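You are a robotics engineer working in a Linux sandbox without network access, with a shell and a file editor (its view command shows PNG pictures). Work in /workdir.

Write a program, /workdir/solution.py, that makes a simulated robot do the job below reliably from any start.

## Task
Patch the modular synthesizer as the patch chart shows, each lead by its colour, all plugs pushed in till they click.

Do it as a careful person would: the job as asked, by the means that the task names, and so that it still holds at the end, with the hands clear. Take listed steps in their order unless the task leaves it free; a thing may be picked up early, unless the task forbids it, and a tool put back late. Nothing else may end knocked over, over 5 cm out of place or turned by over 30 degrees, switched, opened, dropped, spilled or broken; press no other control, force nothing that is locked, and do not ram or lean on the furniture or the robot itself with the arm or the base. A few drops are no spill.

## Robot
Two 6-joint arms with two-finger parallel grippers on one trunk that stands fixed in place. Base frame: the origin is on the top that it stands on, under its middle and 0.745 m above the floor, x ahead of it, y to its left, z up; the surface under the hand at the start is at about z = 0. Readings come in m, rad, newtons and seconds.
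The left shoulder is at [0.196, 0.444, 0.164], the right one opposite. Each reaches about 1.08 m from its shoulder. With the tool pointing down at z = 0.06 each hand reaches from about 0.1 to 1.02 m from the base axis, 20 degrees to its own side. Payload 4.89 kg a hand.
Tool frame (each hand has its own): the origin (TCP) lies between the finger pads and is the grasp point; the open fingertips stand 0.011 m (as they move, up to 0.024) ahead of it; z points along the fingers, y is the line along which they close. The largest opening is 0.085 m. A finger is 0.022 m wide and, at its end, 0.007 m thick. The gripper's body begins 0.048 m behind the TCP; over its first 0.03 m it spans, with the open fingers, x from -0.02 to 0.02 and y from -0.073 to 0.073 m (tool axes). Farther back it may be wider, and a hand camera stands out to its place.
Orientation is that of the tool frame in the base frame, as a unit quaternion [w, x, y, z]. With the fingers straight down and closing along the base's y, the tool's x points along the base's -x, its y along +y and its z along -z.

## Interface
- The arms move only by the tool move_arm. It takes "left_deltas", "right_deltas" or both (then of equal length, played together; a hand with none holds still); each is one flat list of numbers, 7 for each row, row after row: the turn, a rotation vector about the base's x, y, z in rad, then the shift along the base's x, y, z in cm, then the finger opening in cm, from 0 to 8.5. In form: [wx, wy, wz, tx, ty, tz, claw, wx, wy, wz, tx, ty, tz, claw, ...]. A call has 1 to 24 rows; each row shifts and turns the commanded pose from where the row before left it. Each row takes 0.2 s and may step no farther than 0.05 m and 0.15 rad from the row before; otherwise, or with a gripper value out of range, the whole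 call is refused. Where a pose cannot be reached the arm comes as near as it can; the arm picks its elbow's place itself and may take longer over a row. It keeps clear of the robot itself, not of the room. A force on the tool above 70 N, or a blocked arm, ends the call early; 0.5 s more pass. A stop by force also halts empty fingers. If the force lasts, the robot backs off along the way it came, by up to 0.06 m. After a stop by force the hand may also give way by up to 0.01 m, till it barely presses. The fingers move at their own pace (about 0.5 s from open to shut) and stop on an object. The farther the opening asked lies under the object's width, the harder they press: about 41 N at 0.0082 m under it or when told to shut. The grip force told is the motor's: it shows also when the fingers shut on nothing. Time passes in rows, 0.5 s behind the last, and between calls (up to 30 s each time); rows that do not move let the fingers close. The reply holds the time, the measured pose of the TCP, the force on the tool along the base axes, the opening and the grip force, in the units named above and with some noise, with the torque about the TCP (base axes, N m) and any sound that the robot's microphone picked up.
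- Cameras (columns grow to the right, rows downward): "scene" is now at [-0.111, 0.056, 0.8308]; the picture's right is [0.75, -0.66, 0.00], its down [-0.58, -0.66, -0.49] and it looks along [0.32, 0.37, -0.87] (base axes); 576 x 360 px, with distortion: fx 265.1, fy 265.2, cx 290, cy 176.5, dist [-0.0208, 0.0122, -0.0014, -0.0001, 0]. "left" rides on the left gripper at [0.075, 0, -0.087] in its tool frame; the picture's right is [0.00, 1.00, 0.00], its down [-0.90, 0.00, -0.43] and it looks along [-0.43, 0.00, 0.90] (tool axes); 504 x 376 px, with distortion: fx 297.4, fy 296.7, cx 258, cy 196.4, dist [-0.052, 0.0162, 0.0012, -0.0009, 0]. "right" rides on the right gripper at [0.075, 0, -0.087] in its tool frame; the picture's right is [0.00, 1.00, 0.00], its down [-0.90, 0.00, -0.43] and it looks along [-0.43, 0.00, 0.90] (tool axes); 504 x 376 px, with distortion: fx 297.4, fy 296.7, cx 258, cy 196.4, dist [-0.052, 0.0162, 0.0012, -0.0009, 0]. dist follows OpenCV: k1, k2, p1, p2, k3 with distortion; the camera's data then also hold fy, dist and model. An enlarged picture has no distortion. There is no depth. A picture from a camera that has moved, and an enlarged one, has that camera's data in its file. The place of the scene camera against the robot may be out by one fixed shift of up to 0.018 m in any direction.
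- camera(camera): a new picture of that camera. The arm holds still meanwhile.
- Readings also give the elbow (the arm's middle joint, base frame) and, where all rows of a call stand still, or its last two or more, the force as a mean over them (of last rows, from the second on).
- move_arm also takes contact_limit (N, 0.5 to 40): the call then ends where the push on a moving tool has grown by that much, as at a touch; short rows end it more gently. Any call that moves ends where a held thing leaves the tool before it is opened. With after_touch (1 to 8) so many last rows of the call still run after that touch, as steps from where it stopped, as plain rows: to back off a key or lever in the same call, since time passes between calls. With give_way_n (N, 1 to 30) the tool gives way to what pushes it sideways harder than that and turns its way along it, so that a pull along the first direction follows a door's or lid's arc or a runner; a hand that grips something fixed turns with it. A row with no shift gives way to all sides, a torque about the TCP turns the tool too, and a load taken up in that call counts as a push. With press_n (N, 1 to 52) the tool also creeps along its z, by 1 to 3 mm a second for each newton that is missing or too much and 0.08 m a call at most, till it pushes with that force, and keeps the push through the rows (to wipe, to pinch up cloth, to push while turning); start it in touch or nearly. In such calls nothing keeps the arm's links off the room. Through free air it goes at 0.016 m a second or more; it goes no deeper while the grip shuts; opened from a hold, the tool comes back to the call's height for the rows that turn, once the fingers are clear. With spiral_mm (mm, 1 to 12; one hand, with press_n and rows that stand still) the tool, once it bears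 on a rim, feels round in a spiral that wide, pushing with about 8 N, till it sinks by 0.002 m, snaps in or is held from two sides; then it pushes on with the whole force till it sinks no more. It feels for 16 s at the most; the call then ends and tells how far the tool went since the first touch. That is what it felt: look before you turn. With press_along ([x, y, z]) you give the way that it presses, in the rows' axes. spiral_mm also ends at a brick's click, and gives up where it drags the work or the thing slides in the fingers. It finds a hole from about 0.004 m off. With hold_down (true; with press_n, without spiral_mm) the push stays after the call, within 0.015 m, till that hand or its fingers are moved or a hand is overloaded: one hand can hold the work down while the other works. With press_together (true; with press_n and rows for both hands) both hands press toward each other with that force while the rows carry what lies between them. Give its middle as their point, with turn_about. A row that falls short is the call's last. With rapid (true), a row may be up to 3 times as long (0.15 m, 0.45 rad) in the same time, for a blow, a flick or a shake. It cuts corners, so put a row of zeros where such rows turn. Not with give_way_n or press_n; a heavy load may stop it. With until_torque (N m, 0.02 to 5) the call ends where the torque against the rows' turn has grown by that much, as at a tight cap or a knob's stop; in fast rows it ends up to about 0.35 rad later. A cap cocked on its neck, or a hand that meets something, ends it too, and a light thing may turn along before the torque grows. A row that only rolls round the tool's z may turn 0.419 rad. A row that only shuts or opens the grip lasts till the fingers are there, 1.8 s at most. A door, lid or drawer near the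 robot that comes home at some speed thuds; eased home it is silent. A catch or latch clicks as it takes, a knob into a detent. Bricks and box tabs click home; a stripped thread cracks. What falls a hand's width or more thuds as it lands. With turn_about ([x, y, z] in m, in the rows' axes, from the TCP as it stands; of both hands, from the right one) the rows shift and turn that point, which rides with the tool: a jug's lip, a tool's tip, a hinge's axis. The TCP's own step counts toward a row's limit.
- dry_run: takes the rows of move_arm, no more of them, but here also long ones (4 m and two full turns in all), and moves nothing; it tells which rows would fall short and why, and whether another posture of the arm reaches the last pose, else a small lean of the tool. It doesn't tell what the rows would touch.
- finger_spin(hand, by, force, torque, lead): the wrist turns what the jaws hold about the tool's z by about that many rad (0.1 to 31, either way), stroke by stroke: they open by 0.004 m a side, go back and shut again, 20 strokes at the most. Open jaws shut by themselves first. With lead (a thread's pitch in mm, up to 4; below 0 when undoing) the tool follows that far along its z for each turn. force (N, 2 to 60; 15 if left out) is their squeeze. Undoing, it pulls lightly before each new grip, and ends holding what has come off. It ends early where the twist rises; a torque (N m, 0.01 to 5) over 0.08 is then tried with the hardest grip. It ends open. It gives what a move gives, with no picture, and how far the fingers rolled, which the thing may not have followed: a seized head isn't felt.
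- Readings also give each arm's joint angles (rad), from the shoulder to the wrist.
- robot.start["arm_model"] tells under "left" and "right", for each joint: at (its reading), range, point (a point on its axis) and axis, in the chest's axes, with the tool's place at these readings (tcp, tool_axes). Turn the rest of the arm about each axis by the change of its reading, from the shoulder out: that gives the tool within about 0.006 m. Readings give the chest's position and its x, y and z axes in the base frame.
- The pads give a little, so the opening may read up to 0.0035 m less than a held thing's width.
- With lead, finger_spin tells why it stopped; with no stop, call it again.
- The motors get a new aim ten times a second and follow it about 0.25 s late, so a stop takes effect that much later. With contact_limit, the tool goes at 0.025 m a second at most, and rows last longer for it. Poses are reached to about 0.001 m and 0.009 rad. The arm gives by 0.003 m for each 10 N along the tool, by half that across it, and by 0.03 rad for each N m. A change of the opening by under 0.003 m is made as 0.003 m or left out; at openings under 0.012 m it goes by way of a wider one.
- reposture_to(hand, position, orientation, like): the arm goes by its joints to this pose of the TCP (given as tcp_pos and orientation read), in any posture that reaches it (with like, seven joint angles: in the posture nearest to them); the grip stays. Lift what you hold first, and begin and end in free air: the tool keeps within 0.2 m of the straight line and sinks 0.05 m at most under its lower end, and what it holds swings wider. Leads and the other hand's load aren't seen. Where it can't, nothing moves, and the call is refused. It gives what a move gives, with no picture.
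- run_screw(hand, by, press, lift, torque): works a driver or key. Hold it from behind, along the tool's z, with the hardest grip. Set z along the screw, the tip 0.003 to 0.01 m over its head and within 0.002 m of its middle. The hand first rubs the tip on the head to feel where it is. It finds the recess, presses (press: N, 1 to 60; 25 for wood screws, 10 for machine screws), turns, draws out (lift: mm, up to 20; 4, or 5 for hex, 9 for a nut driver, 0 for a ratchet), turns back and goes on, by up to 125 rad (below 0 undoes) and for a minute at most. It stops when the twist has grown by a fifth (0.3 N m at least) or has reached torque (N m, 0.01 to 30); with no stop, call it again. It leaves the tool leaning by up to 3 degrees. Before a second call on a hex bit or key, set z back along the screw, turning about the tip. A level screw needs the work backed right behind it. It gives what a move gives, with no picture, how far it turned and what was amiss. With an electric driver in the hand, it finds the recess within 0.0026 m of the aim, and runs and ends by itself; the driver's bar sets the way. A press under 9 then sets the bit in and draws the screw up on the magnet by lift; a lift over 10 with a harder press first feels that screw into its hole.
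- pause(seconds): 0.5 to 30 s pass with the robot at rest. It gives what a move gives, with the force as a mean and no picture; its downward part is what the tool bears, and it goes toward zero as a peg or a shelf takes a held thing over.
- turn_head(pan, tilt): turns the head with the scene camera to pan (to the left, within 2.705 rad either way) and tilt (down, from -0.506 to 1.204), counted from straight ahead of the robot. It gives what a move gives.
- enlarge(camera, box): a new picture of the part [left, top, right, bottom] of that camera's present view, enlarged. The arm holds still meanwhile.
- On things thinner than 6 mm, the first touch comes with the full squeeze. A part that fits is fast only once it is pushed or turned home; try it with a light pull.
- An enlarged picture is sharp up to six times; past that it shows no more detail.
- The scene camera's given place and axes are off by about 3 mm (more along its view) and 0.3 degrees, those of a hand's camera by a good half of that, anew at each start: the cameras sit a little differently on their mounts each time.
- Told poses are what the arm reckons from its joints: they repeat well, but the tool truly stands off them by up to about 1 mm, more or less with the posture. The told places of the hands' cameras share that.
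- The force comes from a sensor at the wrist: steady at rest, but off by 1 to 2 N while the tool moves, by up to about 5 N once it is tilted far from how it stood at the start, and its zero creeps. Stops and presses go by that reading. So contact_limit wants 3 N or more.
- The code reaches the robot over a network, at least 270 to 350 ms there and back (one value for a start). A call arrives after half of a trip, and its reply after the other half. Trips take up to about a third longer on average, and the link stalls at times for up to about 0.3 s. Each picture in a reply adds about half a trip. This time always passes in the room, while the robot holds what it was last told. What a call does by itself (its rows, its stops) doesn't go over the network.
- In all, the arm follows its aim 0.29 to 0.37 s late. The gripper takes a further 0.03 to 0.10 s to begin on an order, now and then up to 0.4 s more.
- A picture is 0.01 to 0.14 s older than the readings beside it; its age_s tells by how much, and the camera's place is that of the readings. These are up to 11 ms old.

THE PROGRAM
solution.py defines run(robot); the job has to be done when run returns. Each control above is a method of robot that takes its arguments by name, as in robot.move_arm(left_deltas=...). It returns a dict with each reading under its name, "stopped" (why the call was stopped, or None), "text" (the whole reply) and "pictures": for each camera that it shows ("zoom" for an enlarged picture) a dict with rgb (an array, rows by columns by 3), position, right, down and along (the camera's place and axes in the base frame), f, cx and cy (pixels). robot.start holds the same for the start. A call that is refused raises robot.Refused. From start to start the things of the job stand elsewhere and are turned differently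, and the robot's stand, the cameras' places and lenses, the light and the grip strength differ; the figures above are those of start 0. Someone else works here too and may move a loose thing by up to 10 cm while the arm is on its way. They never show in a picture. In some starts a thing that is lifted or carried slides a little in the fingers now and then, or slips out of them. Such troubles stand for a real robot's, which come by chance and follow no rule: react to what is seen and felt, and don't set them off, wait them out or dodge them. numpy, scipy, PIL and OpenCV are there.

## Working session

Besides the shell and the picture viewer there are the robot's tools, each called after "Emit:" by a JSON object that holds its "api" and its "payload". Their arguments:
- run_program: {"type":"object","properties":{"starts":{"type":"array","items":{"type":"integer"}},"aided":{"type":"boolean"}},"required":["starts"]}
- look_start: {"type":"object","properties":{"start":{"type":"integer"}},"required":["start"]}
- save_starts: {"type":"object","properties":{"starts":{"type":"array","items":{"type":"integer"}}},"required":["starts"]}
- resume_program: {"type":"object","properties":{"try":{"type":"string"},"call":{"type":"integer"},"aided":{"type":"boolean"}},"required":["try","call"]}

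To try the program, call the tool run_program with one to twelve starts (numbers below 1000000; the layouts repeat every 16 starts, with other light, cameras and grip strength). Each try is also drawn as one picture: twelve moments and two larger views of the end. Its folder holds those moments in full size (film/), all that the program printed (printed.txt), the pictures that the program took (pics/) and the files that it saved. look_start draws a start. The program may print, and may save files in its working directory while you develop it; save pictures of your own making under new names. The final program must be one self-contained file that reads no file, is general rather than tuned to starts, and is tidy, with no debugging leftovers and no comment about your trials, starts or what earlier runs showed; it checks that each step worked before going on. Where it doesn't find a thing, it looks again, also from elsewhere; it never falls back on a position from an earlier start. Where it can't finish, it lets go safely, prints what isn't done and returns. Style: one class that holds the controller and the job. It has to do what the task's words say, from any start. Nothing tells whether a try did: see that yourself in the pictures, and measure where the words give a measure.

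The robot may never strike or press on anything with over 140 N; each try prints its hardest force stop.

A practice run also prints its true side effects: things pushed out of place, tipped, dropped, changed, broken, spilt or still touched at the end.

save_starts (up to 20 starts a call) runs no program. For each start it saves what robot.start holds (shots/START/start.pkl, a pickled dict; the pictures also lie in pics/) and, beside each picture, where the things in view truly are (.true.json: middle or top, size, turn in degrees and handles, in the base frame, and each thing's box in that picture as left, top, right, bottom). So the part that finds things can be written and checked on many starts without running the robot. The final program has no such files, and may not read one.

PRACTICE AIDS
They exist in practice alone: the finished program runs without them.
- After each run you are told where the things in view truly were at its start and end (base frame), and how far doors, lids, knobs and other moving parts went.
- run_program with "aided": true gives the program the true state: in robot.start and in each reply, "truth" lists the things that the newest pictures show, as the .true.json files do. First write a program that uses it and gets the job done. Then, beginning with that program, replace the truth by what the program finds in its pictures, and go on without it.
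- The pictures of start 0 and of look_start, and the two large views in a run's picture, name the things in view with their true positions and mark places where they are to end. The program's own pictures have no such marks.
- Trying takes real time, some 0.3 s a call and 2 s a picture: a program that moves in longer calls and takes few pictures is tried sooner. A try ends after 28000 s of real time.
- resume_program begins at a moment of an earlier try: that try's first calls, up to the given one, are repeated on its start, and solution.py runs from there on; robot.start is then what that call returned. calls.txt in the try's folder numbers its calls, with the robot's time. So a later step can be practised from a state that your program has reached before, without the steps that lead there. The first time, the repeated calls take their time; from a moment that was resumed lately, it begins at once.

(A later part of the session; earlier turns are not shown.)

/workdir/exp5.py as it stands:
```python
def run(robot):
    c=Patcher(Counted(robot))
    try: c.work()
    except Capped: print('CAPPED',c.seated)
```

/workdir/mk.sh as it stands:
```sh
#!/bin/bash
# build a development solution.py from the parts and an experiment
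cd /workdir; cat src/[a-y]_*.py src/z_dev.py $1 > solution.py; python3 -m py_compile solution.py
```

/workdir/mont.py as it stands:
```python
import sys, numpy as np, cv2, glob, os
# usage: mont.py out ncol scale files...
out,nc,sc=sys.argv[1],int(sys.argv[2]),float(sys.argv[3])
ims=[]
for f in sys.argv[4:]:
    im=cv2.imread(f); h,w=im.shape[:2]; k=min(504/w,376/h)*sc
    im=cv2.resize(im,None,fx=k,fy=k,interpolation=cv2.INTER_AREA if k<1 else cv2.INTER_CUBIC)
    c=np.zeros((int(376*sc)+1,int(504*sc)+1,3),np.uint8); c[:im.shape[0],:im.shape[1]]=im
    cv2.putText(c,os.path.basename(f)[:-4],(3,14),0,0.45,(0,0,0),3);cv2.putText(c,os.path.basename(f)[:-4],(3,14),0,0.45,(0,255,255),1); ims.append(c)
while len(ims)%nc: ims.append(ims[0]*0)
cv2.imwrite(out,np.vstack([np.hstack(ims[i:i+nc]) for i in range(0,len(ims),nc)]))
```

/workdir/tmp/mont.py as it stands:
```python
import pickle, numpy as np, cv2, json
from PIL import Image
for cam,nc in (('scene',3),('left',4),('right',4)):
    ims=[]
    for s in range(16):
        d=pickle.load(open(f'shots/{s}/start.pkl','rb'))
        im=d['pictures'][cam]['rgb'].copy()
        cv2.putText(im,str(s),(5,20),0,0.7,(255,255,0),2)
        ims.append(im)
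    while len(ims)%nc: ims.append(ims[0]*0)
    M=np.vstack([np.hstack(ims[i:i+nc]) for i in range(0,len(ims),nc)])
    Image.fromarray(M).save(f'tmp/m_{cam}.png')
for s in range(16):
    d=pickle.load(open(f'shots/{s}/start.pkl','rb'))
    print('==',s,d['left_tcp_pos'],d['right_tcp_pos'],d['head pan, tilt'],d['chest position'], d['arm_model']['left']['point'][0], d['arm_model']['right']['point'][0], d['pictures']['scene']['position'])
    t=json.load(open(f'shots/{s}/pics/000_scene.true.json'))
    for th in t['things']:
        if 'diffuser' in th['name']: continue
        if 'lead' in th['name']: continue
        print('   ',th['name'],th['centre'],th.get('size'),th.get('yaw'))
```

```bash
cd /workdir && cut -c1-220 runs/032_start48/log.txt | head -70
```

```text
[431] ===== yellow 6
[439] panel [ 268.1427  412.5945 -177.7187] 14 15 0.1857
[439] legend [1. 1. 1. 1.]
[444] spotted []
[447] spotted [(0.96, [0.205, 0.58, 0.006])]
[453] measured 1.0 [0.2047 0.5822 0.0065] [ 0.3441  0.9342 -0.0943] ('true-est', [0.1, 1.0, -0.6], 'tilt', 82, 85)
[466] aside 4 [0.87 0.42 1.18 1.8  1.79 2.18 1.76 1.44 1.15 0.74 0.5  0.43] [[-98.7, 120.46, 9.94], [-99.55, 112.67, 11.56], [-100.59, 104.81, 12.57], [-103.16, 97.3, 11.55], [-106.64, 90.67, 8.72], [-110.42, 84.1, 6.16]
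[499] pick 0.03 [106. -30.] 0.0025 False
[499]    seen -0.1013 [0. 0. 0.]
[499] TROUBLE the yellow plug is no longer where it was
[513] ===== yellow 6
[517] panel [ 267.6076  412.3793 -177.4737] 17 17 0.1601
[517] legend [1. 1. 1. 1.]
[521] spotted [(0.94, [0.218, 0.619, 0.006]), (0.62, [0.236, 0.464, 0.061])]
[528] measured 0.9444 [0.2189 0.6179 0.0053] [ 0.562   0.8165 -0.1321] ('true-est', [1.3, 1.1, 0.3], 'tilt', 82, 82)
[542] aside 4 [0.11 0.   0.07 0.11 0.15 0.19 0.23 0.27 0.31 0.35 0.39 0.44] [[-98.99, 161.15, 10.02], [-101.55, 153.61, 10.85], [-104.36, 146.12, 10.77], [-109.5, 140.05, 9.9], [-115.24, 134.64, 8.58], [-120.82, 129.14, 
[556] pick 0.008 [98.  0.] 0.0025 True
[556]    seen 1.0 [0.9842 1.0666 0.0812]
[564] gripped [0.2183 0.6175 0.0275] F [-0.1, 0.0, 0.3] T [-0.01, -0.04, 0.04] gap 0.0116 33.5 []
[570] put down [0.3597 0.6756 0.0334] [0.0442 0.2753 0.0334]
[577] spotted [(0.78, [0.287, 0.627, 0.006]), (0.67, [0.196, 0.467, 0.061])]
[583] measured 1.0 [0.2862 0.6287 0.0058] [ 0.8016  0.5839 -0.1287] ('true-est', [0.6, 0.8, -0.2], 'tilt', 82, 83)
[587] pick 0.013 [82.  0.] 0.006 True
[587]    seen 1.0 [0.9601 0.8531 0.0892]
[595] gripped [0.2773 0.622  0.0262] F [0.0, -0.1, 0.0] T [0.01, 0.0, 0.03] gap 0.0116 33.7 []
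[603] vise [0.34 0.47 0.21] [ 0.3382 -0.9291  0.1494]
[608] held -0.3 0.6646 ('true-est(tool)', [-0.9, 0.3, 0.7], 'tilt', 99, 99)
[614] vise [0.3501 0.4434 0.2149] F [-2.1, -2.4, -0.8] T [0.12, 0.04, -0.39] gap 0.0037 29.2 []
[620] in vise 1.0 [ 0.8213 -0.1818 -0.2952] [0.2534 0.0109 0.    ] ('true-est', [-0.4, 0.1, -1.1], 'tilt', 99, 99)
[623] regripped [0.3284 0.503  0.2119] F [1.4, 0.0, 2.1] T [0.24, 0.17, -0.19] gap 0.0116 33.8 []
[626] held 0.8 0.9126 ('true-est(tool)', [-0.4, 0.3, -0.2], 'tilt', 99, 99)
[640] side -18.0
[640] panel [ 267.8828  413.1844 -179.0449] 11 11 0.1063
[640] held -0.0 0.8611 ('true-est(tool)', [-0.4, -0.0, -0.1], 'tilt', 1, 0)
[643] held -0.0 0.9319 ('true-est(tool)', [-0.4, 0.2, -0.4], 'tilt', 1, 0)
[645] hover [0.2615 0.395  0.055 ] ('true-est', [-0.5, 0.0, 0.0], 'tilt', 1, 0)
[648] entered [0.2671 0.3939 0.1014] F [-1.3, 0.0, -0.7] T [0.0, -0.06, -0.03] gap 0.0116 33.3 ["stopped in row 9 (left hand): the force on the tool changed by as much as was asked; the commanded pose now lies on the row
[653] pressed 12 {'spiral_mm': 4} [0.2672 0.3936 0.0881] F [-1.5, 0.5, 0.2] T [-0.03, -0.05, -0.03] gap 0.0116 33.6 ['the left tool went since the first touch: [-0.0002, 0.0001, -0.0132]', 'heard: snap', 'stopped in row 
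[655] pressed 25 {} [0.2675 0.3934 0.088 ] F [-8.7, -0.6, 27.3] T [-0.03, 0.24, 0.02] gap 0.0116 34.2 []
[658] pressed 4 {} [0.2672 0.3935 0.088 ] F [-2.1, 0.2, 3.0] T [-0.06, 0.01, -0.01] gap 0.0116 34.2 []
```

```bash
cd /workdir && ./mk.sh exp5.py
```

```text
(no output)
```

Emit:
{"api": "run_program", "payload": {"starts": [64,65,66,67,68,69,76,77,78,79], "aided": false}}

```text
start 64: the program ran to its end; ended at 1143 s after 647 calls; force stops 0; side effects: none; picture: runs/033_start64/film.png
truly, at the start (base frame, m): red synthesizer lead middle [0.126, 0.633, 0.003]; red jack plug middle [0.132, 0.729, 0.006], turned 162.0 degrees; red jack plug middle [0.181, 0.712, 0.006], turned -19.0 degrees; yellow synthesizer lead middle [0.337, 0.588, 0.002]; yellow jack plug middle [0.33, 0.675, 0.006], turned 164.0 degrees; yellow jack plug middle [0.38, 0.66, 0.006], turned -17.0 degrees; green synthesizer lead middle [0.363, 0.263, 0.003]; green jack plug middle [0.376, 0.166, 0.006], turned 24.0 degrees; green jack plug middle [0.423, 0.188, 0.006], turned 22.0 degrees; patch chart middle [0.554, 0.473, 0.133], turned -86.0 degrees; longest diffuser block middle [0.315, -0.125, 0.048], turned -90.0 degrees; medium diffuser block middle [0.39, -0.2, 0.026], turned -90.0 degrees; long diffuser block middle [0.24, -0.125, 0.037], turned -90.0 degrees; medium diffuser block middle [0.315, -0.2, 0.026], turned -90.0 degrees; long diffuser block middle [0.39, -0.275, 0.037], turned -90.0 degrees; long diffuser block middle [0.24, -0.2, 0.037], turned -90.0 degrees
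truly, at the end (base frame, m): red synthesizer lead middle [0.244, 0.501, 0.08]; red jack plug middle [0.274, 0.47, 0.066], turned -155.0 degrees; red jack plug middle [0.287, 0.545, 0.066], turned -173.0 degrees; yellow synthesizer lead middle [0.211, 0.456, 0.086]; yellow jack plug middle [0.259, 0.511, 0.066], turned -140.0 degrees; yellow jack plug middle [0.261, 0.395, 0.066], turned 136.0 degrees; blue synthesizer lead middle [0.273, 0.391, 0.12]; blue jack plug middle [0.246, 0.437, 0.066], turned -126.0 degrees; green synthesizer lead middle [0.239, 0.32, 0.086]; green jack plug middle [0.205, 0.25, 0.019], turned -13.0 degrees; green jack plug middle [0.232, 0.362, 0.066], turned 28.0 degrees; modular synthesizer middle [0.268, 0.413, 0.034], turned -100.0 degrees; long diffuser block middle [0.24, -0.125, 0.037], turned -90.0 degrees; longest diffuser block middle [0.315, -0.125, 0.048], turned -90.0 degrees; patch chart middle [0.554, 0.473, 0.133], turned -86.0 degrees; long diffuser block middle [0.39, -0.275, 0.037], turned -90.0 degrees
Setback: the fingers missed the green plug.
Setback: no green plug is found within reach.
Setback: the fingers do not get round the green plug.
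Setback: the fingers do not get round the green plug.
CAPPED {0: 'red', 3: 'red', 1: 'yellow', 6: 'yellow', 9: 'blue', 4: 'blue', 7: 'green'}

start 65: the program ran to its end; ended at 875 s after 517 calls; force stops 0; side effects: none; picture: runs/033_start65/film.png
truly, at the start (base frame, m): yellow synthesizer lead middle [0.366, 0.644, 0.003]; yellow jack plug middle [0.315, 0.719, 0.006], turned -150.0 degrees; yellow jack plug middle [0.36, 0.745, 0.006], turned -154.0 degrees; blue synthesizer lead middle [0.244, 0.241, 0.002]; blue jack plug middle [0.246, 0.179, 0.006], turned 5.0 degrees; blue jack plug middle [0.298, 0.182, 0.006], turned -176.0 degrees; green synthesizer lead middle [0.395, 0.196, 0.003]; green jack plug middle [0.367, 0.103, 0.006], turned -4.0 degrees; green jack plug middle [0.419, 0.102, 0.006], turned 180.0 degrees; patch chart middle [0.503, 0.457, 0.133], turned -86.0 degrees; modular synthesizer middle [0.288, 0.407, 0.034], turned -91.0 degrees; longest diffuser block middle [0.315, -0.125, 0.048], turned -90.0 degrees; long diffuser block middle [0.24, -0.125, 0.037], turned -90.0 degrees; medium diffuser block middle [0.39, -0.2, 0.026], turned -90.0 degrees; medium diffuser block middle [0.315, -0.2, 0.026], turned -90.0 degrees; long diffuser block middle [0.24, -0.2, 0.037], turned -90.0 degrees
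truly, at the end (base frame, m): red synthesizer lead middle [0.253, 0.497, 0.084]; yellow synthesizer lead middle [0.246, 0.435, 0.133]; yellow jack plug middle [0.284, 0.389, 0.066], turned -162.0 degrees; yellow jack plug middle [0.264, 0.503, 0.066], turned -134.0 degrees; blue synthesizer lead middle [0.312, 0.392, 0.103]; blue jack plug middle [0.263, 0.427, 0.066], turned 82.0 degrees; blue jack plug middle [0.283, 0.313, 0.066], turned -24.0 degrees; green synthesizer lead middle [0.291, 0.325, 0.112]; green jack plug middle [0.261, 0.275, 0.066], turned -42.0 degrees; green jack plug middle [0.261, 0.351, 0.066], turned 116.0 degrees; long diffuser block middle [0.39, -0.275, 0.037], turned -90.0 degrees; longest diffuser block middle [0.315, -0.125, 0.048], turned -90.0 degrees; medium diffuser block middle [0.39, -0.2, 0.026], turned -90.0 degrees; medium diffuser block middle [0.315, -0.2, 0.026], turned -90.0 degrees; medium diffuser block middle [0.315, -0.275, 0.026], turned -90.0 degrees; long diffuser block middle [0.24, -0.2, 0.037], turned -90.0 degrees
The synthesizer is patched.

start 66: the program ran to its end; ended at 864 s after 519 calls; force stops 0; side effects: none; picture: runs/033_start66/film.png
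truly, at the start (base frame, m): red synthesizer lead middle [0.155, 0.671, 0.003]; red jack plug middle [0.104, 0.753, 0.006], turned -163.0 degrees; red jack plug middle [0.154, 0.768, 0.006], turned 16.0 degrees; yellow synthesizer lead middle [0.362, 0.662, 0.003]; yellow jack plug middle [0.347, 0.759, 0.006], turned 173.0 degrees; yellow jack plug middle [0.399, 0.752, 0.006], turned 174.0 degrees; blue synthesizer lead middle [0.176, 0.139, 0.003]; blue jack plug middle [0.168, 0.042, 0.006], turned -169.0 degrees; blue jack plug middle [0.219, 0.051, 0.006], turned -169.0 degrees; green synthesizer lead middle [0.399, 0.157, 0.003]; green jack plug middle [0.386, 0.061, 0.006], turned 7.0 degrees; green jack plug middle [0.437, 0.069, 0.006], turned -171.0 degrees; longest diffuser block middle [0.315, -0.125, 0.048], turned -90.0 degrees; medium diffuser block middle [0.39, -0.2, 0.026], turned -90.0 degrees; long diffuser block middle [0.39, -0.275, 0.037], turned -90.0 degrees; medium diffuser block middle [0.315, -0.2, 0.026], turned -90.0 degrees
truly, at the end (base frame, m): red synthesizer lead middle [0.272, 0.535, 0.097]; red jack plug middle [0.287, 0.564, 0.066], turned -179.0 degrees; red jack plug middle [0.281, 0.488, 0.066], turned 62.0 degrees; yellow synthesizer lead middle [0.236, 0.471, 0.085]; yellow jack plug middle [0.262, 0.527, 0.066], turned -141.0 degrees; yellow jack plug middle [0.275, 0.412, 0.066], turned 48.0 degrees; blue synthesizer lead middle [0.227, 0.395, 0.1]; blue jack plug middle [0.256, 0.452, 0.066], turned -5.0 degrees; blue jack plug middle [0.27, 0.336, 0.066], turned -11.0 degrees; green synthesizer lead middle [0.2, 0.34, 0.097]; green jack plug middle [0.245, 0.3, 0.066], turned -27.0 degrees; green jack plug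 middle [0.251, 0.376, 0.066], turned 62.0 degrees; long diffuser block middle [0.39, -0.275, 0.037], turned -90.0 degrees; longest diffuser block middle [0.315, -0.125, 0.048], turned -90.0 degrees; medium diffuser block middle [0.39, -0.2, 0.026], turned -90.0 degrees; medium diffuser block middle [0.315, -0.2, 0.026], turned -90.0 degrees
The synthesizer is patched.

start 67: the program ran to its end; ended at 933 s after 521 calls; force stops 0; side effects: none; picture: runs/033_start67/film.png
truly, at the start (base frame, m): red synthesizer lead middle [0.152, 0.574, 0.003]; red jack plug middle [0.102, 0.656, 0.006], turned -163.0 degrees; red jack plug middle [0.152, 0.671, 0.006], turned 16.0 degrees; yellow synthesizer lead middle [0.341, 0.607, 0.002]; yellow jack plug middle [0.331, 0.69, 0.006], turned 166.0 degrees; yellow jack plug middle [0.381, 0.678, 0.006], turned -14.0 degrees; blue synthesizer lead middle [0.077, 0.212, 0.003]; blue jack plug middle [0.098, 0.117, 0.006], turned -151.0 degrees; blue jack plug middle [0.144, 0.142, 0.006], turned -152.0 degrees; green synthesizer lead middle [0.31, 0.212, 0.003]; green jack plug middle [0.323, 0.116, 0.006], turned 21.0 degrees; green jack plug middle [0.371, 0.137, 0.006], turned -155.0 degrees; longest diffuser block middle [0.315, -0.125, 0.048], turned -90.0 degrees; medium diffuser block middle [0.39, -0.2, 0.026], turned -90.0 degrees; long diffuser block middle [0.24, -0.125, 0.037], turned -90.0 degrees; medium diffuser block middle [0.315, -0.2, 0.026], turned -90.0 degrees
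truly, at the end (base frame, m): red synthesizer lead middle [0.235, 0.499, 0.082]; red jack plug middle [0.275, 0.48, 0.066], turned -147.0 degrees; red jack plug middle [0.263, 0.555, 0.066], turned -148.0 degrees; yellow synthesizer lead middle [0.219, 0.453, 0.106]; yellow jack plug middle [0.247, 0.514, 0.066], turned -138.0 degrees; yellow jack plug middle [0.286, 0.405, 0.066], turned 139.0 degrees; blue synthesizer lead middle [0.307, 0.397, 0.087]; blue jack plug middle [0.259, 0.439, 0.066], turned 8.0 degrees; blue jack plug middle [0.298, 0.329, 0.066], turned -12.0 degrees; green synthesizer lead middle [0.311, 0.343, 0.097]; green jack plug middle [0.27, 0.364, 0.066], turned 4.0 degrees; green jack plug middle [0.282, 0.289, 0.066], turned -31.0 degrees; long diffuser block middle [0.39, -0.275, 0.037], turned -90.0 degrees; longest diffuser block middle [0.315, -0.125, 0.048], turned -90.0 degrees; medium diffuser block middle [0.39, -0.2, 0.026], turned -90.0 degrees; medium diffuser block middle [0.315, -0.2, 0.026], turned -90.0 degrees
The synthesizer is patched.

start 68: the program ran to its end; ended at 883 s after 525 calls; force stops 0; side effects: none; picture: runs/033_start68/film.png
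truly, at the start (base frame, m): red synthesizer lead middle [0.22, 0.56, 0.003]; red jack plug middle [0.238, 0.655, 0.006], turned 155.0 degrees; red jack plug middle [0.285, 0.633, 0.006], turned -25.0 degrees; yellow synthesizer lead middle [0.36, 0.607, 0.003]; yellow jack plug middle [0.341, 0.702, 0.006], turned 176.0 degrees; yellow jack plug middle [0.393, 0.698, 0.006], turned 176.0 degrees; blue synthesizer lead middle [0.215, 0.173, 0.003]; blue jack plug middle [0.228, 0.077, 0.006], turned -156.0 degrees; blue jack plug middle [0.275, 0.098, 0.006], turned -156.0 degrees; green synthesizer lead middle [0.398, 0.101, 0.003]; green jack plug middle [0.407, 0.005, 0.006], turned 20.0 degrees; green jack plug middle [0.456, 0.023, 0.006], turned -158.0 degrees; longest diffuser block middle [0.315, -0.175, 0.048], turned -90.0 degrees; long diffuser block middle [0.24, -0.175, 0.037], turned -90.0 degrees; medium diffuser block middle [0.39, -0.25, 0.026], turned -90.0 degrees; modular synthesizer middle [0.298, 0.373, 0.034], turned -94.0 degrees
truly, at the end (base frame, m): red synthesizer lead middle [0.261, 0.468, 0.088]; red jack plug middle [0.298, 0.43, 0.066], turned -165.0 degrees; red jack plug middle [0.303, 0.506, 0.066], turned 176.0 degrees; yellow synthesizer lead middle [0.242, 0.426, 0.088]; yellow jack plug middle [0.279, 0.469, 0.066], turned 140.0 degrees; yellow jack plug middle [0.293, 0.354, 0.066], turned 105.0 degrees; blue synthesizer lead middle [0.312, 0.336, 0.105]; blue jack plug middle [0.288, 0.278, 0.066], turned -22.0 degrees; blue jack plug middle [0.274, 0.393, 0.066], turned -158.0 degrees; green synthesizer lead middle [0.286, 0.296, 0.087]; green jack plug middle [0.269, 0.317, 0.066], turned -7.0 degrees; green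 jack plug middle [0.264, 0.242, 0.066], turned -43.0 degrees; longest diffuser block middle [0.315, -0.175, 0.048], turned -90.0 degrees; medium diffuser block middle [0.39, -0.25, 0.026], turned -90.0 degrees; long diffuser block middle [0.39, -0.325, 0.037], turned -90.0 degrees; medium diffuser block middle [0.315, -0.25, 0.026], turned -90.0 degrees
The synthesizer is patched.

start 69: the program ran to its end; ended at 902 s after 550 calls; force stops 0; side effects: none; picture: runs/033_start69/film.png
truly, at the start (base frame, m): red synthesizer lead middle [0.193, 0.69, 0.003]; red jack plug middle [0.166, 0.783, 0.006], turned -178.0 degrees; red jack plug middle [0.218, 0.784, 0.006], turned 1.0 degrees; yellow synthesizer lead middle [0.354, 0.594, 0.002]; yellow jack plug middle [0.345, 0.665, 0.006], turned 177.0 degrees; yellow jack plug middle [0.396, 0.662, 0.006], turned 180.0 degrees; blue synthesizer lead middle [0.079, 0.118, 0.003]; blue jack plug middle [0.112, 0.027, 0.006], turned -143.0 degrees; blue jack plug middle [0.155, 0.057, 0.006], turned -144.0 degrees; green synthesizer lead middle [0.419, 0.14, 0.003]; green jack plug middle [0.423, 0.043, 0.006], turned 17.0 degrees; green jack plug middle [0.472, 0.058, 0.006], turned -162.0 degrees; longest diffuser block middle [0.315, -0.125, 0.048], turned -90.0 degrees; medium diffuser block middle [0.39, -0.2, 0.026], turned -90.0 degrees; long diffuser block middle [0.24, -0.125, 0.037], turned -90.0 degrees; medium diffuser block middle [0.315, -0.2, 0.026], turned -90.0 degrees
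truly, at the end (base frame, m): red synthesizer lead middle [0.254, 0.499, 0.083]; red jack plug middle [0.286, 0.552, 0.066], turned -154.0 degrees; yellow synthesizer lead middle [0.242, 0.461, 0.119]; yellow jack plug middle [0.267, 0.512, 0.066], turned -136.0 degrees; yellow jack plug middle [0.298, 0.4, 0.066], turned 109.0 degrees; blue synthesizer lead middle [0.321, 0.388, 0.087]; blue jack plug middle [0.273, 0.436, 0.066], turned 2.0 degrees; blue jack plug middle [0.305, 0.324, 0.066], turned -45.0 degrees; green synthesizer lead middle [0.32, 0.337, 0.099]; green jack plug middle [0.28, 0.36, 0.066], turned 3.0 degrees; green jack plug middle [0.286, 0.285, 0.066], turned -40.0 degrees; long diffuser block middle [0.39, -0.275, 0.037], turned -90.0 degrees; longest diffuser block middle [0.315, -0.125, 0.048], turned -90.0 degrees; medium diffuser block middle [0.39, -0.2, 0.026], turned -90.0 degrees; medium diffuser block middle [0.315, -0.2, 0.026], turned -90.0 degrees; medium diffuser block middle [0.315, -0.275, 0.026], turned -90.0 degrees
Setback: the left arm did not arrive (stopped in row 1 (left hand): the held thing left the tool; the commanded pose is now the measured one).
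The synthesizer is patched.

start 76: the program ran to its end; ended at 935 s after 525 calls; force stops 0; side effects: none; picture: runs/033_start76/film.png
truly, at the start (base frame, m): red synthesizer lead middle [0.135, 0.597, 0.003]; red jack plug middle [0.09, 0.682, 0.006], turned 11.0 degrees; red jack plug middle [0.14, 0.695, 0.006], turned -164.0 degrees; yellow synthesizer lead middle [0.344, 0.621, 0.003]; yellow jack plug middle [0.294, 0.704, 0.006], turned -164.0 degrees; yellow jack plug middle [0.344, 0.718, 0.006], turned -163.0 degrees; blue synthesizer lead middle [0.226, 0.233, 0.002]; blue jack plug middle [0.2, 0.154, 0.006], turned -180.0 degrees; blue jack plug middle [0.251, 0.153, 0.006], turned 179.0 degrees; green synthesizer lead middle [0.316, 0.109, 0.003]; green jack plug middle [0.251, 0.037, 0.006], turned -27.0 degrees; green jack plug middle [0.297, 0.014, 0.006], turned 154.0 degrees; longest diffuser block middle [0.315, -0.125, 0.048], turned -90.0 degrees; long diffuser block middle [0.24, -0.125, 0.037], turned -90.0 degrees; medium diffuser block middle [0.39, -0.2, 0.026], turned -90.0 degrees; medium diffuser block middle [0.315, -0.2, 0.026], turned -90.0 degrees
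truly, at the end (base frame, m): red synthesizer lead middle [0.198, 0.497, 0.085]; red jack plug middle [0.247, 0.474, 0.066], turned -143.0 degrees; red jack plug middle [0.225, 0.547, 0.066], turned -149.0 degrees; yellow synthesizer lead middle [0.275, 0.485, 0.113]; yellow jack plug middle [0.215, 0.504, 0.066], turned 151.0 degrees; yellow jack plug middle [0.269, 0.402, 0.066], turned 121.0 degrees; blue synthesizer lead middle [0.278, 0.395, 0.105]; blue jack plug middle [0.29, 0.329, 0.066], turned -6.0 degrees; blue jack plug middle [0.236, 0.431, 0.066], turned 135.0 degrees; green synthesizer lead middle [0.275, 0.333, 0.086]; green jack plug middle [0.28, 0.286, 0.066], turned -23.0 degrees; green jack plug middle [0.258, 0.359, 0.066], turned 31.0 degrees; long diffuser block middle [0.39, -0.275, 0.037], turned -90.0 degrees; longest diffuser block middle [0.315, -0.125, 0.048], turned -90.0 degrees; medium diffuser block middle [0.39, -0.2, 0.026], turned -90.0 degrees; medium diffuser block middle [0.315, -0.2, 0.026], turned -90.0 degrees
The synthesizer is patched.

start 77: the program ran to its end; ended at 896 s after 533 calls; force stops 0; side effects: none; picture: runs/033_start77/film.png
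truly, at the start (base frame, m): red synthesizer lead middle [0.17, 0.645, 0.003]; red jack plug middle [0.222, 0.727, 0.006], turned -17.0 degrees; yellow synthesizer lead middle [0.394, 0.591, 0.003]; yellow jack plug middle [0.37, 0.685, 0.006], turned 179.0 degrees; yellow jack plug middle [0.422, 0.684, 0.006], turned 180.0 degrees; blue synthesizer lead middle [0.13, 0.166, 0.003]; blue jack plug middle [0.117, 0.069, 0.006], turned -171.0 degrees; blue jack plug middle [0.168, 0.076, 0.006], turned -172.0 degrees; green synthesizer lead middle [0.344, 0.112, 0.003]; green jack plug middle [0.271, 0.048, 0.006], turned -35.0 degrees; green jack plug middle [0.314, 0.02, 0.006], turned 147.0 degrees; longest diffuser block middle [0.315, -0.125, 0.048], turned -90.0 degrees; long diffuser block middle [0.24, -0.125, 0.037], turned -90.0 degrees; medium diffuser block middle [0.39, -0.2, 0.026], turned -90.0 degrees; medium diffuser block middle [0.315, -0.2, 0.026], turned -90.0 degrees; long diffuser block middle [0.24, -0.2, 0.037], turned -90.0 degrees
truly, at the end (base frame, m): red synthesizer lead middle [0.215, 0.514, 0.078]; red jack plug middle [0.259, 0.479, 0.066], turned 37.0 degrees; yellow synthesizer lead middle [0.221, 0.451, 0.089]; yellow jack plug middle [0.233, 0.514, 0.066], turned -137.0 degrees; yellow jack plug middle [0.269, 0.404, 0.066], turned -9.0 degrees; blue synthesizer lead middle [0.223, 0.38, 0.087]; blue jack plug middle [0.242, 0.439, 0.066], turned -20.0 degrees; blue jack plug middle [0.279, 0.328, 0.066], turned -23.0 degrees; green synthesizer lead middle [0.261, 0.323, 0.088]; green jack plug middle [0.262, 0.288, 0.066], turned -33.0 degrees; green jack plug middle [0.252, 0.364, 0.066], turned 127.0 degrees; long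 diffuser block middle [0.39, -0.275, 0.037], turned -90.0 degrees; longest diffuser block middle [0.315, -0.125, 0.048], turned -90.0 degrees; medium diffuser block middle [0.39, -0.2, 0.026], turned -90.0 degrees; medium diffuser block middle [0.315, -0.2, 0.026], turned -90.0 degrees; patch chart middle [0.554, 0.404, 0.133], turned -80.0 degrees
The synthesizer is patched.

start 78: the program ran to its end; ended at 884 s after 530 calls; force stops 0; side effects: none; picture: runs/033_start78/film.png
truly, at the start (base frame, m): red synthesizer lead middle [0.254, 0.618, 0.003]; red jack plug middle [0.239, 0.68, 0.006], turned 27.0 degrees; red jack plug middle [0.286, 0.703, 0.006], turned 26.0 degrees; yellow synthesizer lead middle [0.362, 0.629, 0.002]; yellow jack plug middle [0.342, 0.706, 0.006], turned -163.0 degrees; yellow jack plug middle [0.392, 0.721, 0.006], turned -163.0 degrees; blue synthesizer lead middle [0.152, 0.183, 0.003]; blue jack plug middle [0.146, 0.086, 0.006], turned -167.0 degrees; blue jack plug middle [0.196, 0.097, 0.006], turned -168.0 degrees; green synthesizer lead middle [0.369, 0.171, 0.003]; green jack plug middle [0.4, 0.079, 0.006], turned 33.0 degrees; green jack plug middle [0.443, 0.109, 0.006], turned -145.0 degrees; longest diffuser block middle [0.315, -0.125, 0.048], turned -90.0 degrees; long diffuser block middle [0.24, -0.125, 0.037], turned -90.0 degrees; medium diffuser block middle [0.39, -0.2, 0.026], turned -90.0 degrees; medium diffuser block middle [0.315, -0.2, 0.026], turned -90.0 degrees
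truly, at the end (base frame, m): red synthesizer lead middle [0.278, 0.528, 0.099]; red jack plug middle [0.308, 0.569, 0.066], turned -167.0 degrees; red jack plug middle [0.31, 0.493, 0.066], turned 140.0 degrees; yellow synthesizer lead middle [0.256, 0.483, 0.082]; yellow jack plug middle [0.287, 0.53, 0.066], turned -135.0 degrees; yellow jack plug middle [0.311, 0.417, 0.066], turned 118.0 degrees; blue synthesizer lead middle [0.292, 0.408, 0.081]; blue jack plug middle [0.289, 0.454, 0.066], turned 1.0 degrees; blue jack plug middle [0.313, 0.341, 0.066], turned -6.0 degrees; green synthesizer lead middle [0.318, 0.362, 0.089]; green jack plug middle [0.292, 0.302, 0.066], turned -36.0 degrees; green jack plug middle [0.29, 0.378, 0.066], turned 111.0 degrees; long diffuser block middle [0.39, -0.275, 0.037], turned -90.0 degrees; longest diffuser block middle [0.315, -0.125, 0.048], turned -90.0 degrees; medium diffuser block middle [0.39, -0.2, 0.026], turned -90.0 degrees; medium diffuser block middle [0.315, -0.2, 0.026], turned -90.0 degrees
The synthesizer is patched.

start 79: the program ran to its end; ended at 987 s after 607 calls; force stops 0; side effects: none; picture: runs/033_start79/film.png
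truly, at the start (base frame, m): red synthesizer lead middle [0.203, 0.616, 0.003]; red jack plug middle [0.237, 0.707, 0.006], turned 145.0 degrees; red jack plug middle [0.279, 0.676, 0.006], turned -36.0 degrees; yellow synthesizer lead middle [0.507, 0.683, 0.003]; yellow jack plug middle [0.436, 0.75, 0.006], turned -149.0 degrees; yellow jack plug middle [0.481, 0.777, 0.006], turned -148.0 degrees; green synthesizer lead middle [0.319, 0.231, 0.002]; green jack plug middle [0.267, 0.165, 0.006], turned -4.0 degrees; green jack plug middle [0.319, 0.162, 0.006], turned 177.0 degrees; longest diffuser block middle [0.315, -0.125, 0.048], turned -90.0 degrees; modular synthesizer middle [0.308, 0.402, 0.034], turned -85.0 degrees; patch chart middle [0.551, 0.376, 0.133], turned -93.0 degrees; long diffuser block middle [0.24, -0.125, 0.037], turned -90.0 degrees; medium diffuser block middle [0.39, -0.2, 0.026], turned -90.0 degrees; medium diffuser block middle [0.315, -0.2, 0.026], turned -90.0 degrees; long diffuser block middle [0.24, -0.2, 0.037], turned -90.0 degrees
truly, at the end (base frame, m): red synthesizer lead middle [0.274, 0.486, 0.105]; red jack plug middle [0.289, 0.518, 0.066], turned 169.0 degrees; red jack plug middle [0.276, 0.443, 0.066], turned 48.0 degrees; yellow synthesizer lead middle [0.222, 0.445, 0.089]; yellow jack plug middle [0.261, 0.484, 0.066], turned 130.0 degrees; yellow jack plug middle [0.261, 0.368, 0.066], turned 91.0 degrees; blue synthesizer lead middle [0.28, 0.355, 0.086]; blue jack plug middle [0.247, 0.41, 0.066], turned 7.0 degrees; blue jack plug middle [0.248, 0.294, 0.066], turned -34.0 degrees; green synthesizer lead middle [0.247, 0.328, 0.104]; green jack plug middle [0.233, 0.335, 0.066], turned 177.0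 degrees; green jack plug middle [0.219, 0.26, 0.066], turned -54.0 degrees; long diffuser block middle [0.39, -0.275, 0.037], turned -90.0 degrees; longest diffuser block middle [0.315, -0.125, 0.048], turned -90.0 degrees; medium diffuser block middle [0.39, -0.2, 0.026], turned -90.0 degrees; patch chart middle [0.551, 0.376, 0.133], turned -93.0 degrees
Setback: the right hand missed the green plug's pin.
The synthesizer is patched.
```

```bash
cd /workdir; n=$(grep -n "===== green" runs/033_start64/log.txt | head -1 | cut -d: -f1); tail -n +$n runs/033_start64/log.txt | cut -c1-210
```

```text
[682] ===== green 10
[682] call 380
[690] panel [ 267.1806  415.0844 -172.5813] 12 12 0.2384
[690] legend [1. 1. 1. 1.]
[695] spotted [(0.68, [0.38, 0.167, 0.006]), (0.64, [0.431, 0.183, 0.006])]
[702] measured 1.0 [0.381  0.1564 0.0067] [ 0.4197 -0.9076 -0.0027] None
[710] pick 0.013 [90.  0.] 0.0046 True
[710]    seen 0.9742 [ 0.7089 -0.2989 -0.0587]
[717] gripped [0.3759 0.1678 0.027 ] F [-0.4, -0.4, 0.7] T [0.06, -0.08, -0.01] gap 0.012 40.3 []
[726] vise [0.24 0.14 0.24] [-0.2559 -0.9551  0.1494]
[732] held -0.0 0.7627 None
[738] vise [0.232  0.1128 0.2468] F [2.0, 0.4, 9.3] T [-0.38, 0.12, 0.32] gap 0.0039 36.5 []
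[746] in vise 0.985 [-1.9829  0.4347 -4.1565] [2.1724 0.0096 0.    ] None
[750] regripped [0.2489 0.1778 0.2364] F [-5.0, -0.2, 2.0] T [0.23, -0.24, 0.71] gap 0.0115 40.7 []
[754] held 0.7 0.8611 None
[766] lay out [ 0.04 -0.3   0.  ] 0.0 0.04
[771] side -48.0
[771] panel [ 267.2219  414.8216 -173.521 ] 5 6 0.2377
[771] held -0.1 0.7749 None
[774] call 431
[774] held -0.8 0.8506 None
[776] hover [0.2196 0.2878 0.055 ] None
[778] entered [0.2246 0.2828 0.1024] F [-0.5, -0.9, 0.0] T [0.12, -0.11, -0.07] gap 0.0115 40.9 ["stopped in row 9 (left hand): the force on the tool changed by as much as was asked; the commanded pose now lies
[790] pressed 12 {'spiral_mm': 4} [0.219  0.2862 0.0986] F [0.6, -1.0, 0.1] T [0.13, -0.09, -0.08] gap 0.0115 40.5 ['the left tool went since the first touch: [-0.0057, 0.0031, -0.0035]', 'stopped in row 7 (lef
[790] cord at 0 0.0097
[794] pressed 20 {} [0.2193 0.2857 0.0981] F [-5.0, 1.5, 21.0] T [0.27, 0.18, -0.06] gap 0.0115 40.4 []
[796] pressed 30 {} [0.2196 0.2857 0.098 ] F [-7.1, 2.6, 30.9] T [0.36, 0.34, -0.03] gap 0.0115 40.9 []
[798] pressed 40 {} [0.2196 0.2856 0.098 ] F [-5.3, 2.1, 40.4] T [0.45, 0.37, -0.05] gap 0.0115 40.7 []
[801] pressed 4 {} [0.2196 0.2858 0.098 ] F [-0.4, -0.7, 3.1] T [0.25, 0.08, -0.06] gap 0.0115 41.1 []
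[804] drawn out False [0.2194 0.286  0.0981] F [-0.1, -1.1, -0.7] T [0.12, 0.01, -0.05] gap 0.0115 40.5 ["stopped in row 5 (left hand): the force on the tool changed by as much as was asked; the commanded pose 
   call 448 t=815.7 ['left_deltas', 'contact_limit'] ['heard: thud']
[817] TROUBLE the fingers missed the green plug
[827] ===== green 7
[827] call 455
[830] panel [ 267.1614  414.686  -173.4706] 13 13 0.1857
[830] legend [1. 1. 1. 1.]
[835] spotted [(0.96, [0.229, 0.216, 0.006]), (0.73, [0.186, 0.212, 0.006])]
[842] measured 1.0 [0.1844 0.2104 0.0061] [-0.8485  0.5292  0.0067] None
[846] pick 0.013 [90.  0.] 0.0046 True
[846]    seen 1.0 [ 0.0014  0.2457 -0.0136]
[854] gripped [0.1957 0.2037 0.0255] F [-0.5, -0.5, 1.3] T [0.07, -0.08, -0.02] gap 0.012 40.9 []
[862] vise [0.26 0.23 0.24] [-0.4944 -0.8563  0.1494]
[868] held 0.3 0.7979 None
[873] vise [0.246  0.2058 0.2442] F [2.9, 1.8, 3.3] T [-0.29, 0.22, 0.22] gap 0.0036 35.9 []
[880] in vise 0.9688 [0.6235 0.2558 0.0407] [ 0.0526  0.0269 -0.    ] None
[883] regripped [0.2769 0.2601 0.2421] F [-4.7, -0.4, 0.3] T [-0.05, -0.22, 0.57] gap 0.012 40.4 []
[887] held 0.9 0.8732 None
[901] side 12.0
[901] panel [ 267.2262  415.4797 -183.8936] 3 4 0.3275
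[901] held 0.3 0.6909 None
[904] call 501
[904] held -0.0 0.7202 None
[906] hover [0.2322 0.3639 0.055 ] None
[909] entered [0.2391 0.3657 0.103 ] F [-2.0, 0.0, 0.3] T [-0.09, -0.25, 0.04] gap 0.0115 40.7 ["stopped in row 8 (left hand): the force on the tool changed by as much as was asked; the commanded pose now lies 
[914] pressed 12 {'spiral_mm': 4} [0.2397 0.3643 0.0932] F [-1.6, -1.1, -0.2] T [0.16, -0.2, -0.03] gap 0.0115 40.9 ['the left tool went since the first touch: [0.0006, -0.0015, -0.0097]', 'stopped in row 7 (le
[914] cord at 34 0.0046
[924] drawn out True [0.2396 0.3644 0.1134] F [-2.3, -0.2, -0.2] T [-0.04, -0.33, 0.0] gap 0.0115 41.1 []
[949] circled 42 of 48 [0.2391 0.3661 0.1054] F [-1.2, -0.3, -0.4] T [0.0, -0.18, -0.03] gap 0.0115 41.0 []
[950] hover [0.2322 0.3639 0.055 ] None
[952] entered [0.2395 0.3648 0.102 ] F [-2.7, -0.5, -0.2] T [-0.07, -0.24, 0.0] gap 0.0115 41.0 ["stopped in row 9 (left hand): the force on the tool changed by as much as was asked; the commanded pose now lies
[956] pressed 12 {'spiral_mm': 4} [0.2396 0.3644 0.0926] F [-1.9, -0.6, 1.8] T [0.0, -0.33, 0.07] gap 0.0115 40.5 ['the left tool went since the first touch: [-0.0003, -0.0003, -0.0092]', 'stopped in row 7 (lef
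[956] cord at 0 0.0039
[959] pressed 20 {} [0.24   0.3644 0.0894] F [-6.6, -1.7, 22.0] T [-0.07, -0.09, 0.14] gap 0.0115 40.3 ['heard: snap']
[962] pressed 4 {} [0.2398 0.3643 0.0895] F [-2.9, -0.2, 4.1] T [-0.02, -0.25, 0.09] gap 0.0115 40.9 []
[967] call 521
[975] panel [ 267.7028  415.1694 -172.8121] 10 11 0.2632
[975] legend [1. 1. 1. 1.]
[983] panel [ 267.4426  414.71   -173.7867] 11 11 0.3032
[983] inspected 0 [[-1.1, 0.66], [-0.9, 0.78]] None
[983] inspected 3 [[0.6, 0.6], [-0.1, 0.73]] None
[983] inspected 1 [[-3.1, 0.24], [-0.8, 0.77]] None
[983] inspected 4 [[0.5, 0.69], [-0.2, 0.81]] None
[991] panel [ 267.6172  414.7425 -175.1755] 13 14 0.4059
[991] inspected 6 [[-0.4, 0.64], [-1.6, 0.78]] None
[991] inspected 9 [[1.6, 0.58], [-0.9, 0.77]] None
[991] inspected 10 [[-14.0, 0.0], [11.7, 0.37]] None
[991] inspected 7 [[-0.9, 0.69], [-14.0, 0.39]] None
[991] ===== green 10
[991] call 538
[995] panel [ 267.1968  415.1879 -172.0659] 11 11 0.2563
[995] legend [1. 1. 1. 1.]
[1000] spotted [(0.65, [0.195, 0.254, 0.006])]
[1007] spotted []
[1011] spotted []
[1014] spotted []
[1018] spotted []
[1022] spotted []
[1022] TROUBLE no green plug is found within reach
[1030] ===== green 10
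[1030] call 569
[1033] panel [ 267.2814  415.1172 -172.997 ] 13 13 0.2691
[1033] legend [1. 1. 1. 1.]
[1038] spotted [(0.64, [0.193, 0.256, 0.006])]
[1045] spotted [(0.87, [0.199, 0.251, 0.006])]
[1052] measured 0.8294 [0.198  0.2514 0.0119] [-0.6803  0.1076 -0.725 ] None
[1067] aside 4 [0.11 0.51 0.8  0.11 0.41 0.56 0.23 0.27 0.31 0.35 0.56 0.8 ] [[-15.24, -172.8, 38.02], [-11.54, -173.09, 45.1], [-8.03, -171.83, 52.18], [-5.61, -168.48, 59.03], [-4.04, -163.24, 64.87], [-3.1, 
[1075] pick 0.052 [ 58. -30.] 0.0015 True
[1081] TROUBLE the fingers do not get round the green plug
[1089] ===== green 10
[1089] call 610
[1092] panel [ 267.3025  415.014  -172.6941] 13 13 0.2556
[1092] legend [1. 1. 1. 1.]
[1098] spotted [(0.77, [0.197, 0.253, 0.006])]
[1104] spotted [(0.7, [0.196, 0.252, 0.006])]
[1111] measured 0.8692 [0.198  0.2515 0.0111] [-0.6685  0.111  -0.7354] None
[1126] aside 4 [0.11 0.28 0.74 0.11 0.39 0.63 0.27 0.27 0.31 0.35 0.52 0.87] [[-15.74, -172.83, 37.58], [-11.32, -172.65, 44.25], [-7.42, -171.37, 51.11], [-5.39, -168.28, 58.2], [-4.12, -163.47, 64.47], [-3.23
[1136] pick 0.052 [ 58. -30.] 0.0005 True
[1141] TROUBLE the fingers do not get round the green plug
```

```bash
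cd /workdir && grep -B14 -A10 TROUBLE runs/033_start69/log.txt | cut -c1-210; echo; grep -B14 -A10 TROUBLE runs/033_start79/log.txt | cut -c1-210
```

```text
[432] pressed 20 {} [0.3047 0.3979 0.0942] F [-4.1, -3.7, 18.2] T [-0.01, 0.06, -0.07] gap 0.0116 37.8 []
[435] pressed 30 {} [0.3049 0.3976 0.0901] F [-8.3, -5.2, 29.9] T [0.04, 0.16, -0.07] gap 0.0116 38.3 ['heard: snap']
[437] pressed 4 {} [0.3046 0.3976 0.0901] F [-2.5, -1.5, 3.7] T [0.04, -0.09, -0.08] gap 0.0116 37.8 []
[442] ===== blue 9
[442] call 262
[448] panel [298.6547 418.9826  86.4908] 16 16 0.0994
[448] legend [1. 1. 1. 1.]
[453] spotted []
[456] spotted [(0.8, [0.162, 0.049, 0.006]), (0.8, [0.116, 0.019, 0.006])]
[462] measured 1.0 [0.1602 0.0485 0.0067] [ 0.5814 -0.8135 -0.0157] None
[470] pick 0.013 [ 90. -10.] 0.0015 True
[470]    seen 1.0 [ 0.7723 -0.3283 -0.0564]
[476] gripped [0.157  0.0604 0.0305] F [-0.4, 0.0, 3.2] T [0.09, 0.09, -0.03] gap 0.0104 37.9 []
   call 288 t=481.9 ['left_deltas'] ['stopped in row 1 (left hand): the held thing left the tool; the commanded pose is now the measured one']
[482] TROUBLE the left arm did not arrive (stopped in row 1 (left hand): the held thing left the tool; the commanded pose is now the measured one)
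[491] ===== blue 9
[491] call 294
[494] panel [298.5251 419.0388  86.1184] 16 16 0.0807
[494] legend [1. 1. 1. 1.]
[499] spotted []
[502] spotted [(0.92, [0.118, 0.02, 0.006]), (0.76, [0.153, 0.044, 0.006])]
[508] measured 1.0 [0.1509 0.0451 0.005 ] [ 0.4966 -0.8678 -0.0209] None
[516] pick 0.013 [90. -5.] 0.0025 False
[516]    seen 1.0 [ 0.298  -0.3264 -0.0225]
[523] gripped [0.1467 0.0559 0.0275] F [-0.2, -0.6, 0.1] T [0.11, -0.03, 0.0] gap 0.012 37.9 []

[776] pressed 25 {} [0.2982 0.2631 0.09  ] F [-3.9, -0.2, 24.3] T [0.31, 0.23, -0.02] gap 0.0122 31.9 []
[778] pressed 4 {} [0.2981 0.2632 0.0901] F [0.0, -1.1, 4.5] T [0.26, 0.08, -0.04] gap 0.0122 31.4 []
[783] ===== green 7
[783] call 472
[789] panel [306.5099 400.6     80.2898] 13 13 0.0537
[789] legend [1. 1. 1. 1.]
[794] spotted [(0.94, [0.347, 0.195, 0.006])]
[800] measured 1.0 [0.3498 0.1955 0.0063] [-0.6085 -0.7935  0.0073] None
[804] pick 0.013 [98.  0.] 0.0035 False
[804]    seen 1.0 [-0.5666 -0.9486 -0.0575]
[811] gripped [0.3561 0.202  0.0277] F [0.8, -0.7, 3.2] T [0.04, 0.08, 0.03] gap 0.0118 32.0 []
[816] vise [0.3  0.26 0.24] [-0.2559 -0.9551  0.1494]
[822] held 11.3 0.5476 None
[827] vise [0.2929 0.2319 0.2447] F [1.3, 0.6, -2.0] T [0.23, -0.05, 0.16] gap 0.0 26.0 []
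[827] TROUBLE the right hand missed the green plug's pin
[842] put down [0.2529 0.0906 0.0447] [-0.0783 -0.3047  0.0447]
[853] ===== green 7
[853] call 515
[856] panel [306.9639 406.2231 148.5537] 0 9 5.9998
[856] legend [1. 1. 1. 1.]
[859] synth 0.8649 [ 0.2685  0.3856 -0.182 ]
[859] panel [ 267.4344  385.5223 -183.6582] 12 12 0.137
[874] panel [ 267.8334  386.5122 -183.8147   -0.2825    1.7709    0.487    -1.7205   -0.0656   -3.249 ] 23 23 0.0714
[878] spotted [(0.8, [0.234, 0.15, 0.006])]
[884] measured 0.9998 [0.2353 0.1505 0.0064] [-0.4868 -0.8735 -0.004 ] None
```

```bash
cd /workdir && cat pk.py; sed -n 420,452p runs/033_start64/calls.txt | cut -c1-220; ls runs/033_start64/pics | wc -l; sed -n 495,516p runs/033_start79/calls.txt | cut -c1-200
```

```text
import sys,glob,json,os
# usage: pk.py run t0 t1 -> pictures taken between those robot times
run,t0,t1=sys.argv[1],float(sys.argv[2]),float(sys.argv[3])
calls=[l.split() for l in open(f'runs/{run}/calls.txt')]
calls=[c for c in calls if len(c)>3 and c[3] in('enlarge','camera')]
fs=[f for f in sorted(glob.glob(f'runs/{run}/pics/*.png'),key=lambda f:int(os.path.basename(f).split('_')[0])) if not os.path.basename(f).startswith('000')]
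calls=calls[-len(fs):]
out=[f for c,f in zip(calls,fs) if t0<=float(c[1])<=t1]
print(' '.join(out))
420 753.9 s enlarge
421 754.6 s dry_run
422 760.0 s move_arm
423 760.7 s dry_run
424 766.0 s move_arm
425 766.3 s dry_run
426 768.2 s move_arm
427 768.6 s dry_run
428 770.9 s move_arm
429 771.3 s enlarge
430 772.1 s enlarge
431 773.9 s move_arm
432 774.3 s enlarge
433 775.8 s move_arm
434 778.5 s move_arm
435 790.5 s move_arm
436 790.8 s enlarge
437 793.6 s move_arm
438 796.1 s move_arm
439 798.5 s move_arm
440 801.0 s move_arm
441 802.2 s move_arm
442 804.2 s move_arm
443 805.6 s move_arm
444 807.8 s move_arm
445 809.5 s move_arm
446 810.0 s dry_run
447 811.4 s move_arm
448 815.7 s move_arm
449 817.1 s move_arm
450 817.5 s enlarge
451 818.0 s camera
452 819.9 s move_arm
338
495 816.8 s dry_run
496 822.0 s move_arm
497 822.3 s enlarge
498 823.8 s move_arm
499 825.7 s move_arm
500 827.1 s move_arm
501 827.4 s enlarge
502 827.9 s camera
503 829.4 s move_arm
504 831.3 s move_arm
505 831.7 s dry_run
506 836.9 s move_arm
507 837.6 s dry_run
508 840.4 s move_arm
509 841.7 s move_arm
510 843.0 s move_arm
511 845.1 s move_arm
512 846.2 s move_arm
513 848.2 s move_arm
514 848.5 s dry_run
515 852.9 s move_arm
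516 853.2 s dry_run
```

```bash
cd /workdir && F=$(python3 pk.py 033_start64 705 819); echo $F; python3 mont.py tmp/m.png 4 0.9 $F
```

```text
runs/033_start64/pics/445_zoom.png runs/033_start64/pics/456_zoom.png runs/033_start64/pics/462_zoom.png runs/033_start64/pics/464_zoom.png runs/033_start64/pics/470_zoom.png runs/033_start64/pics/479_zoom.png runs/033_start64/pics/480_zoom.png runs/033_start64/pics/482_zoom.png runs/033_start64/pics/486_zoom.png runs/033_start64/pics/501_zoom.png runs/033_start64/pics/502_scene.png
```

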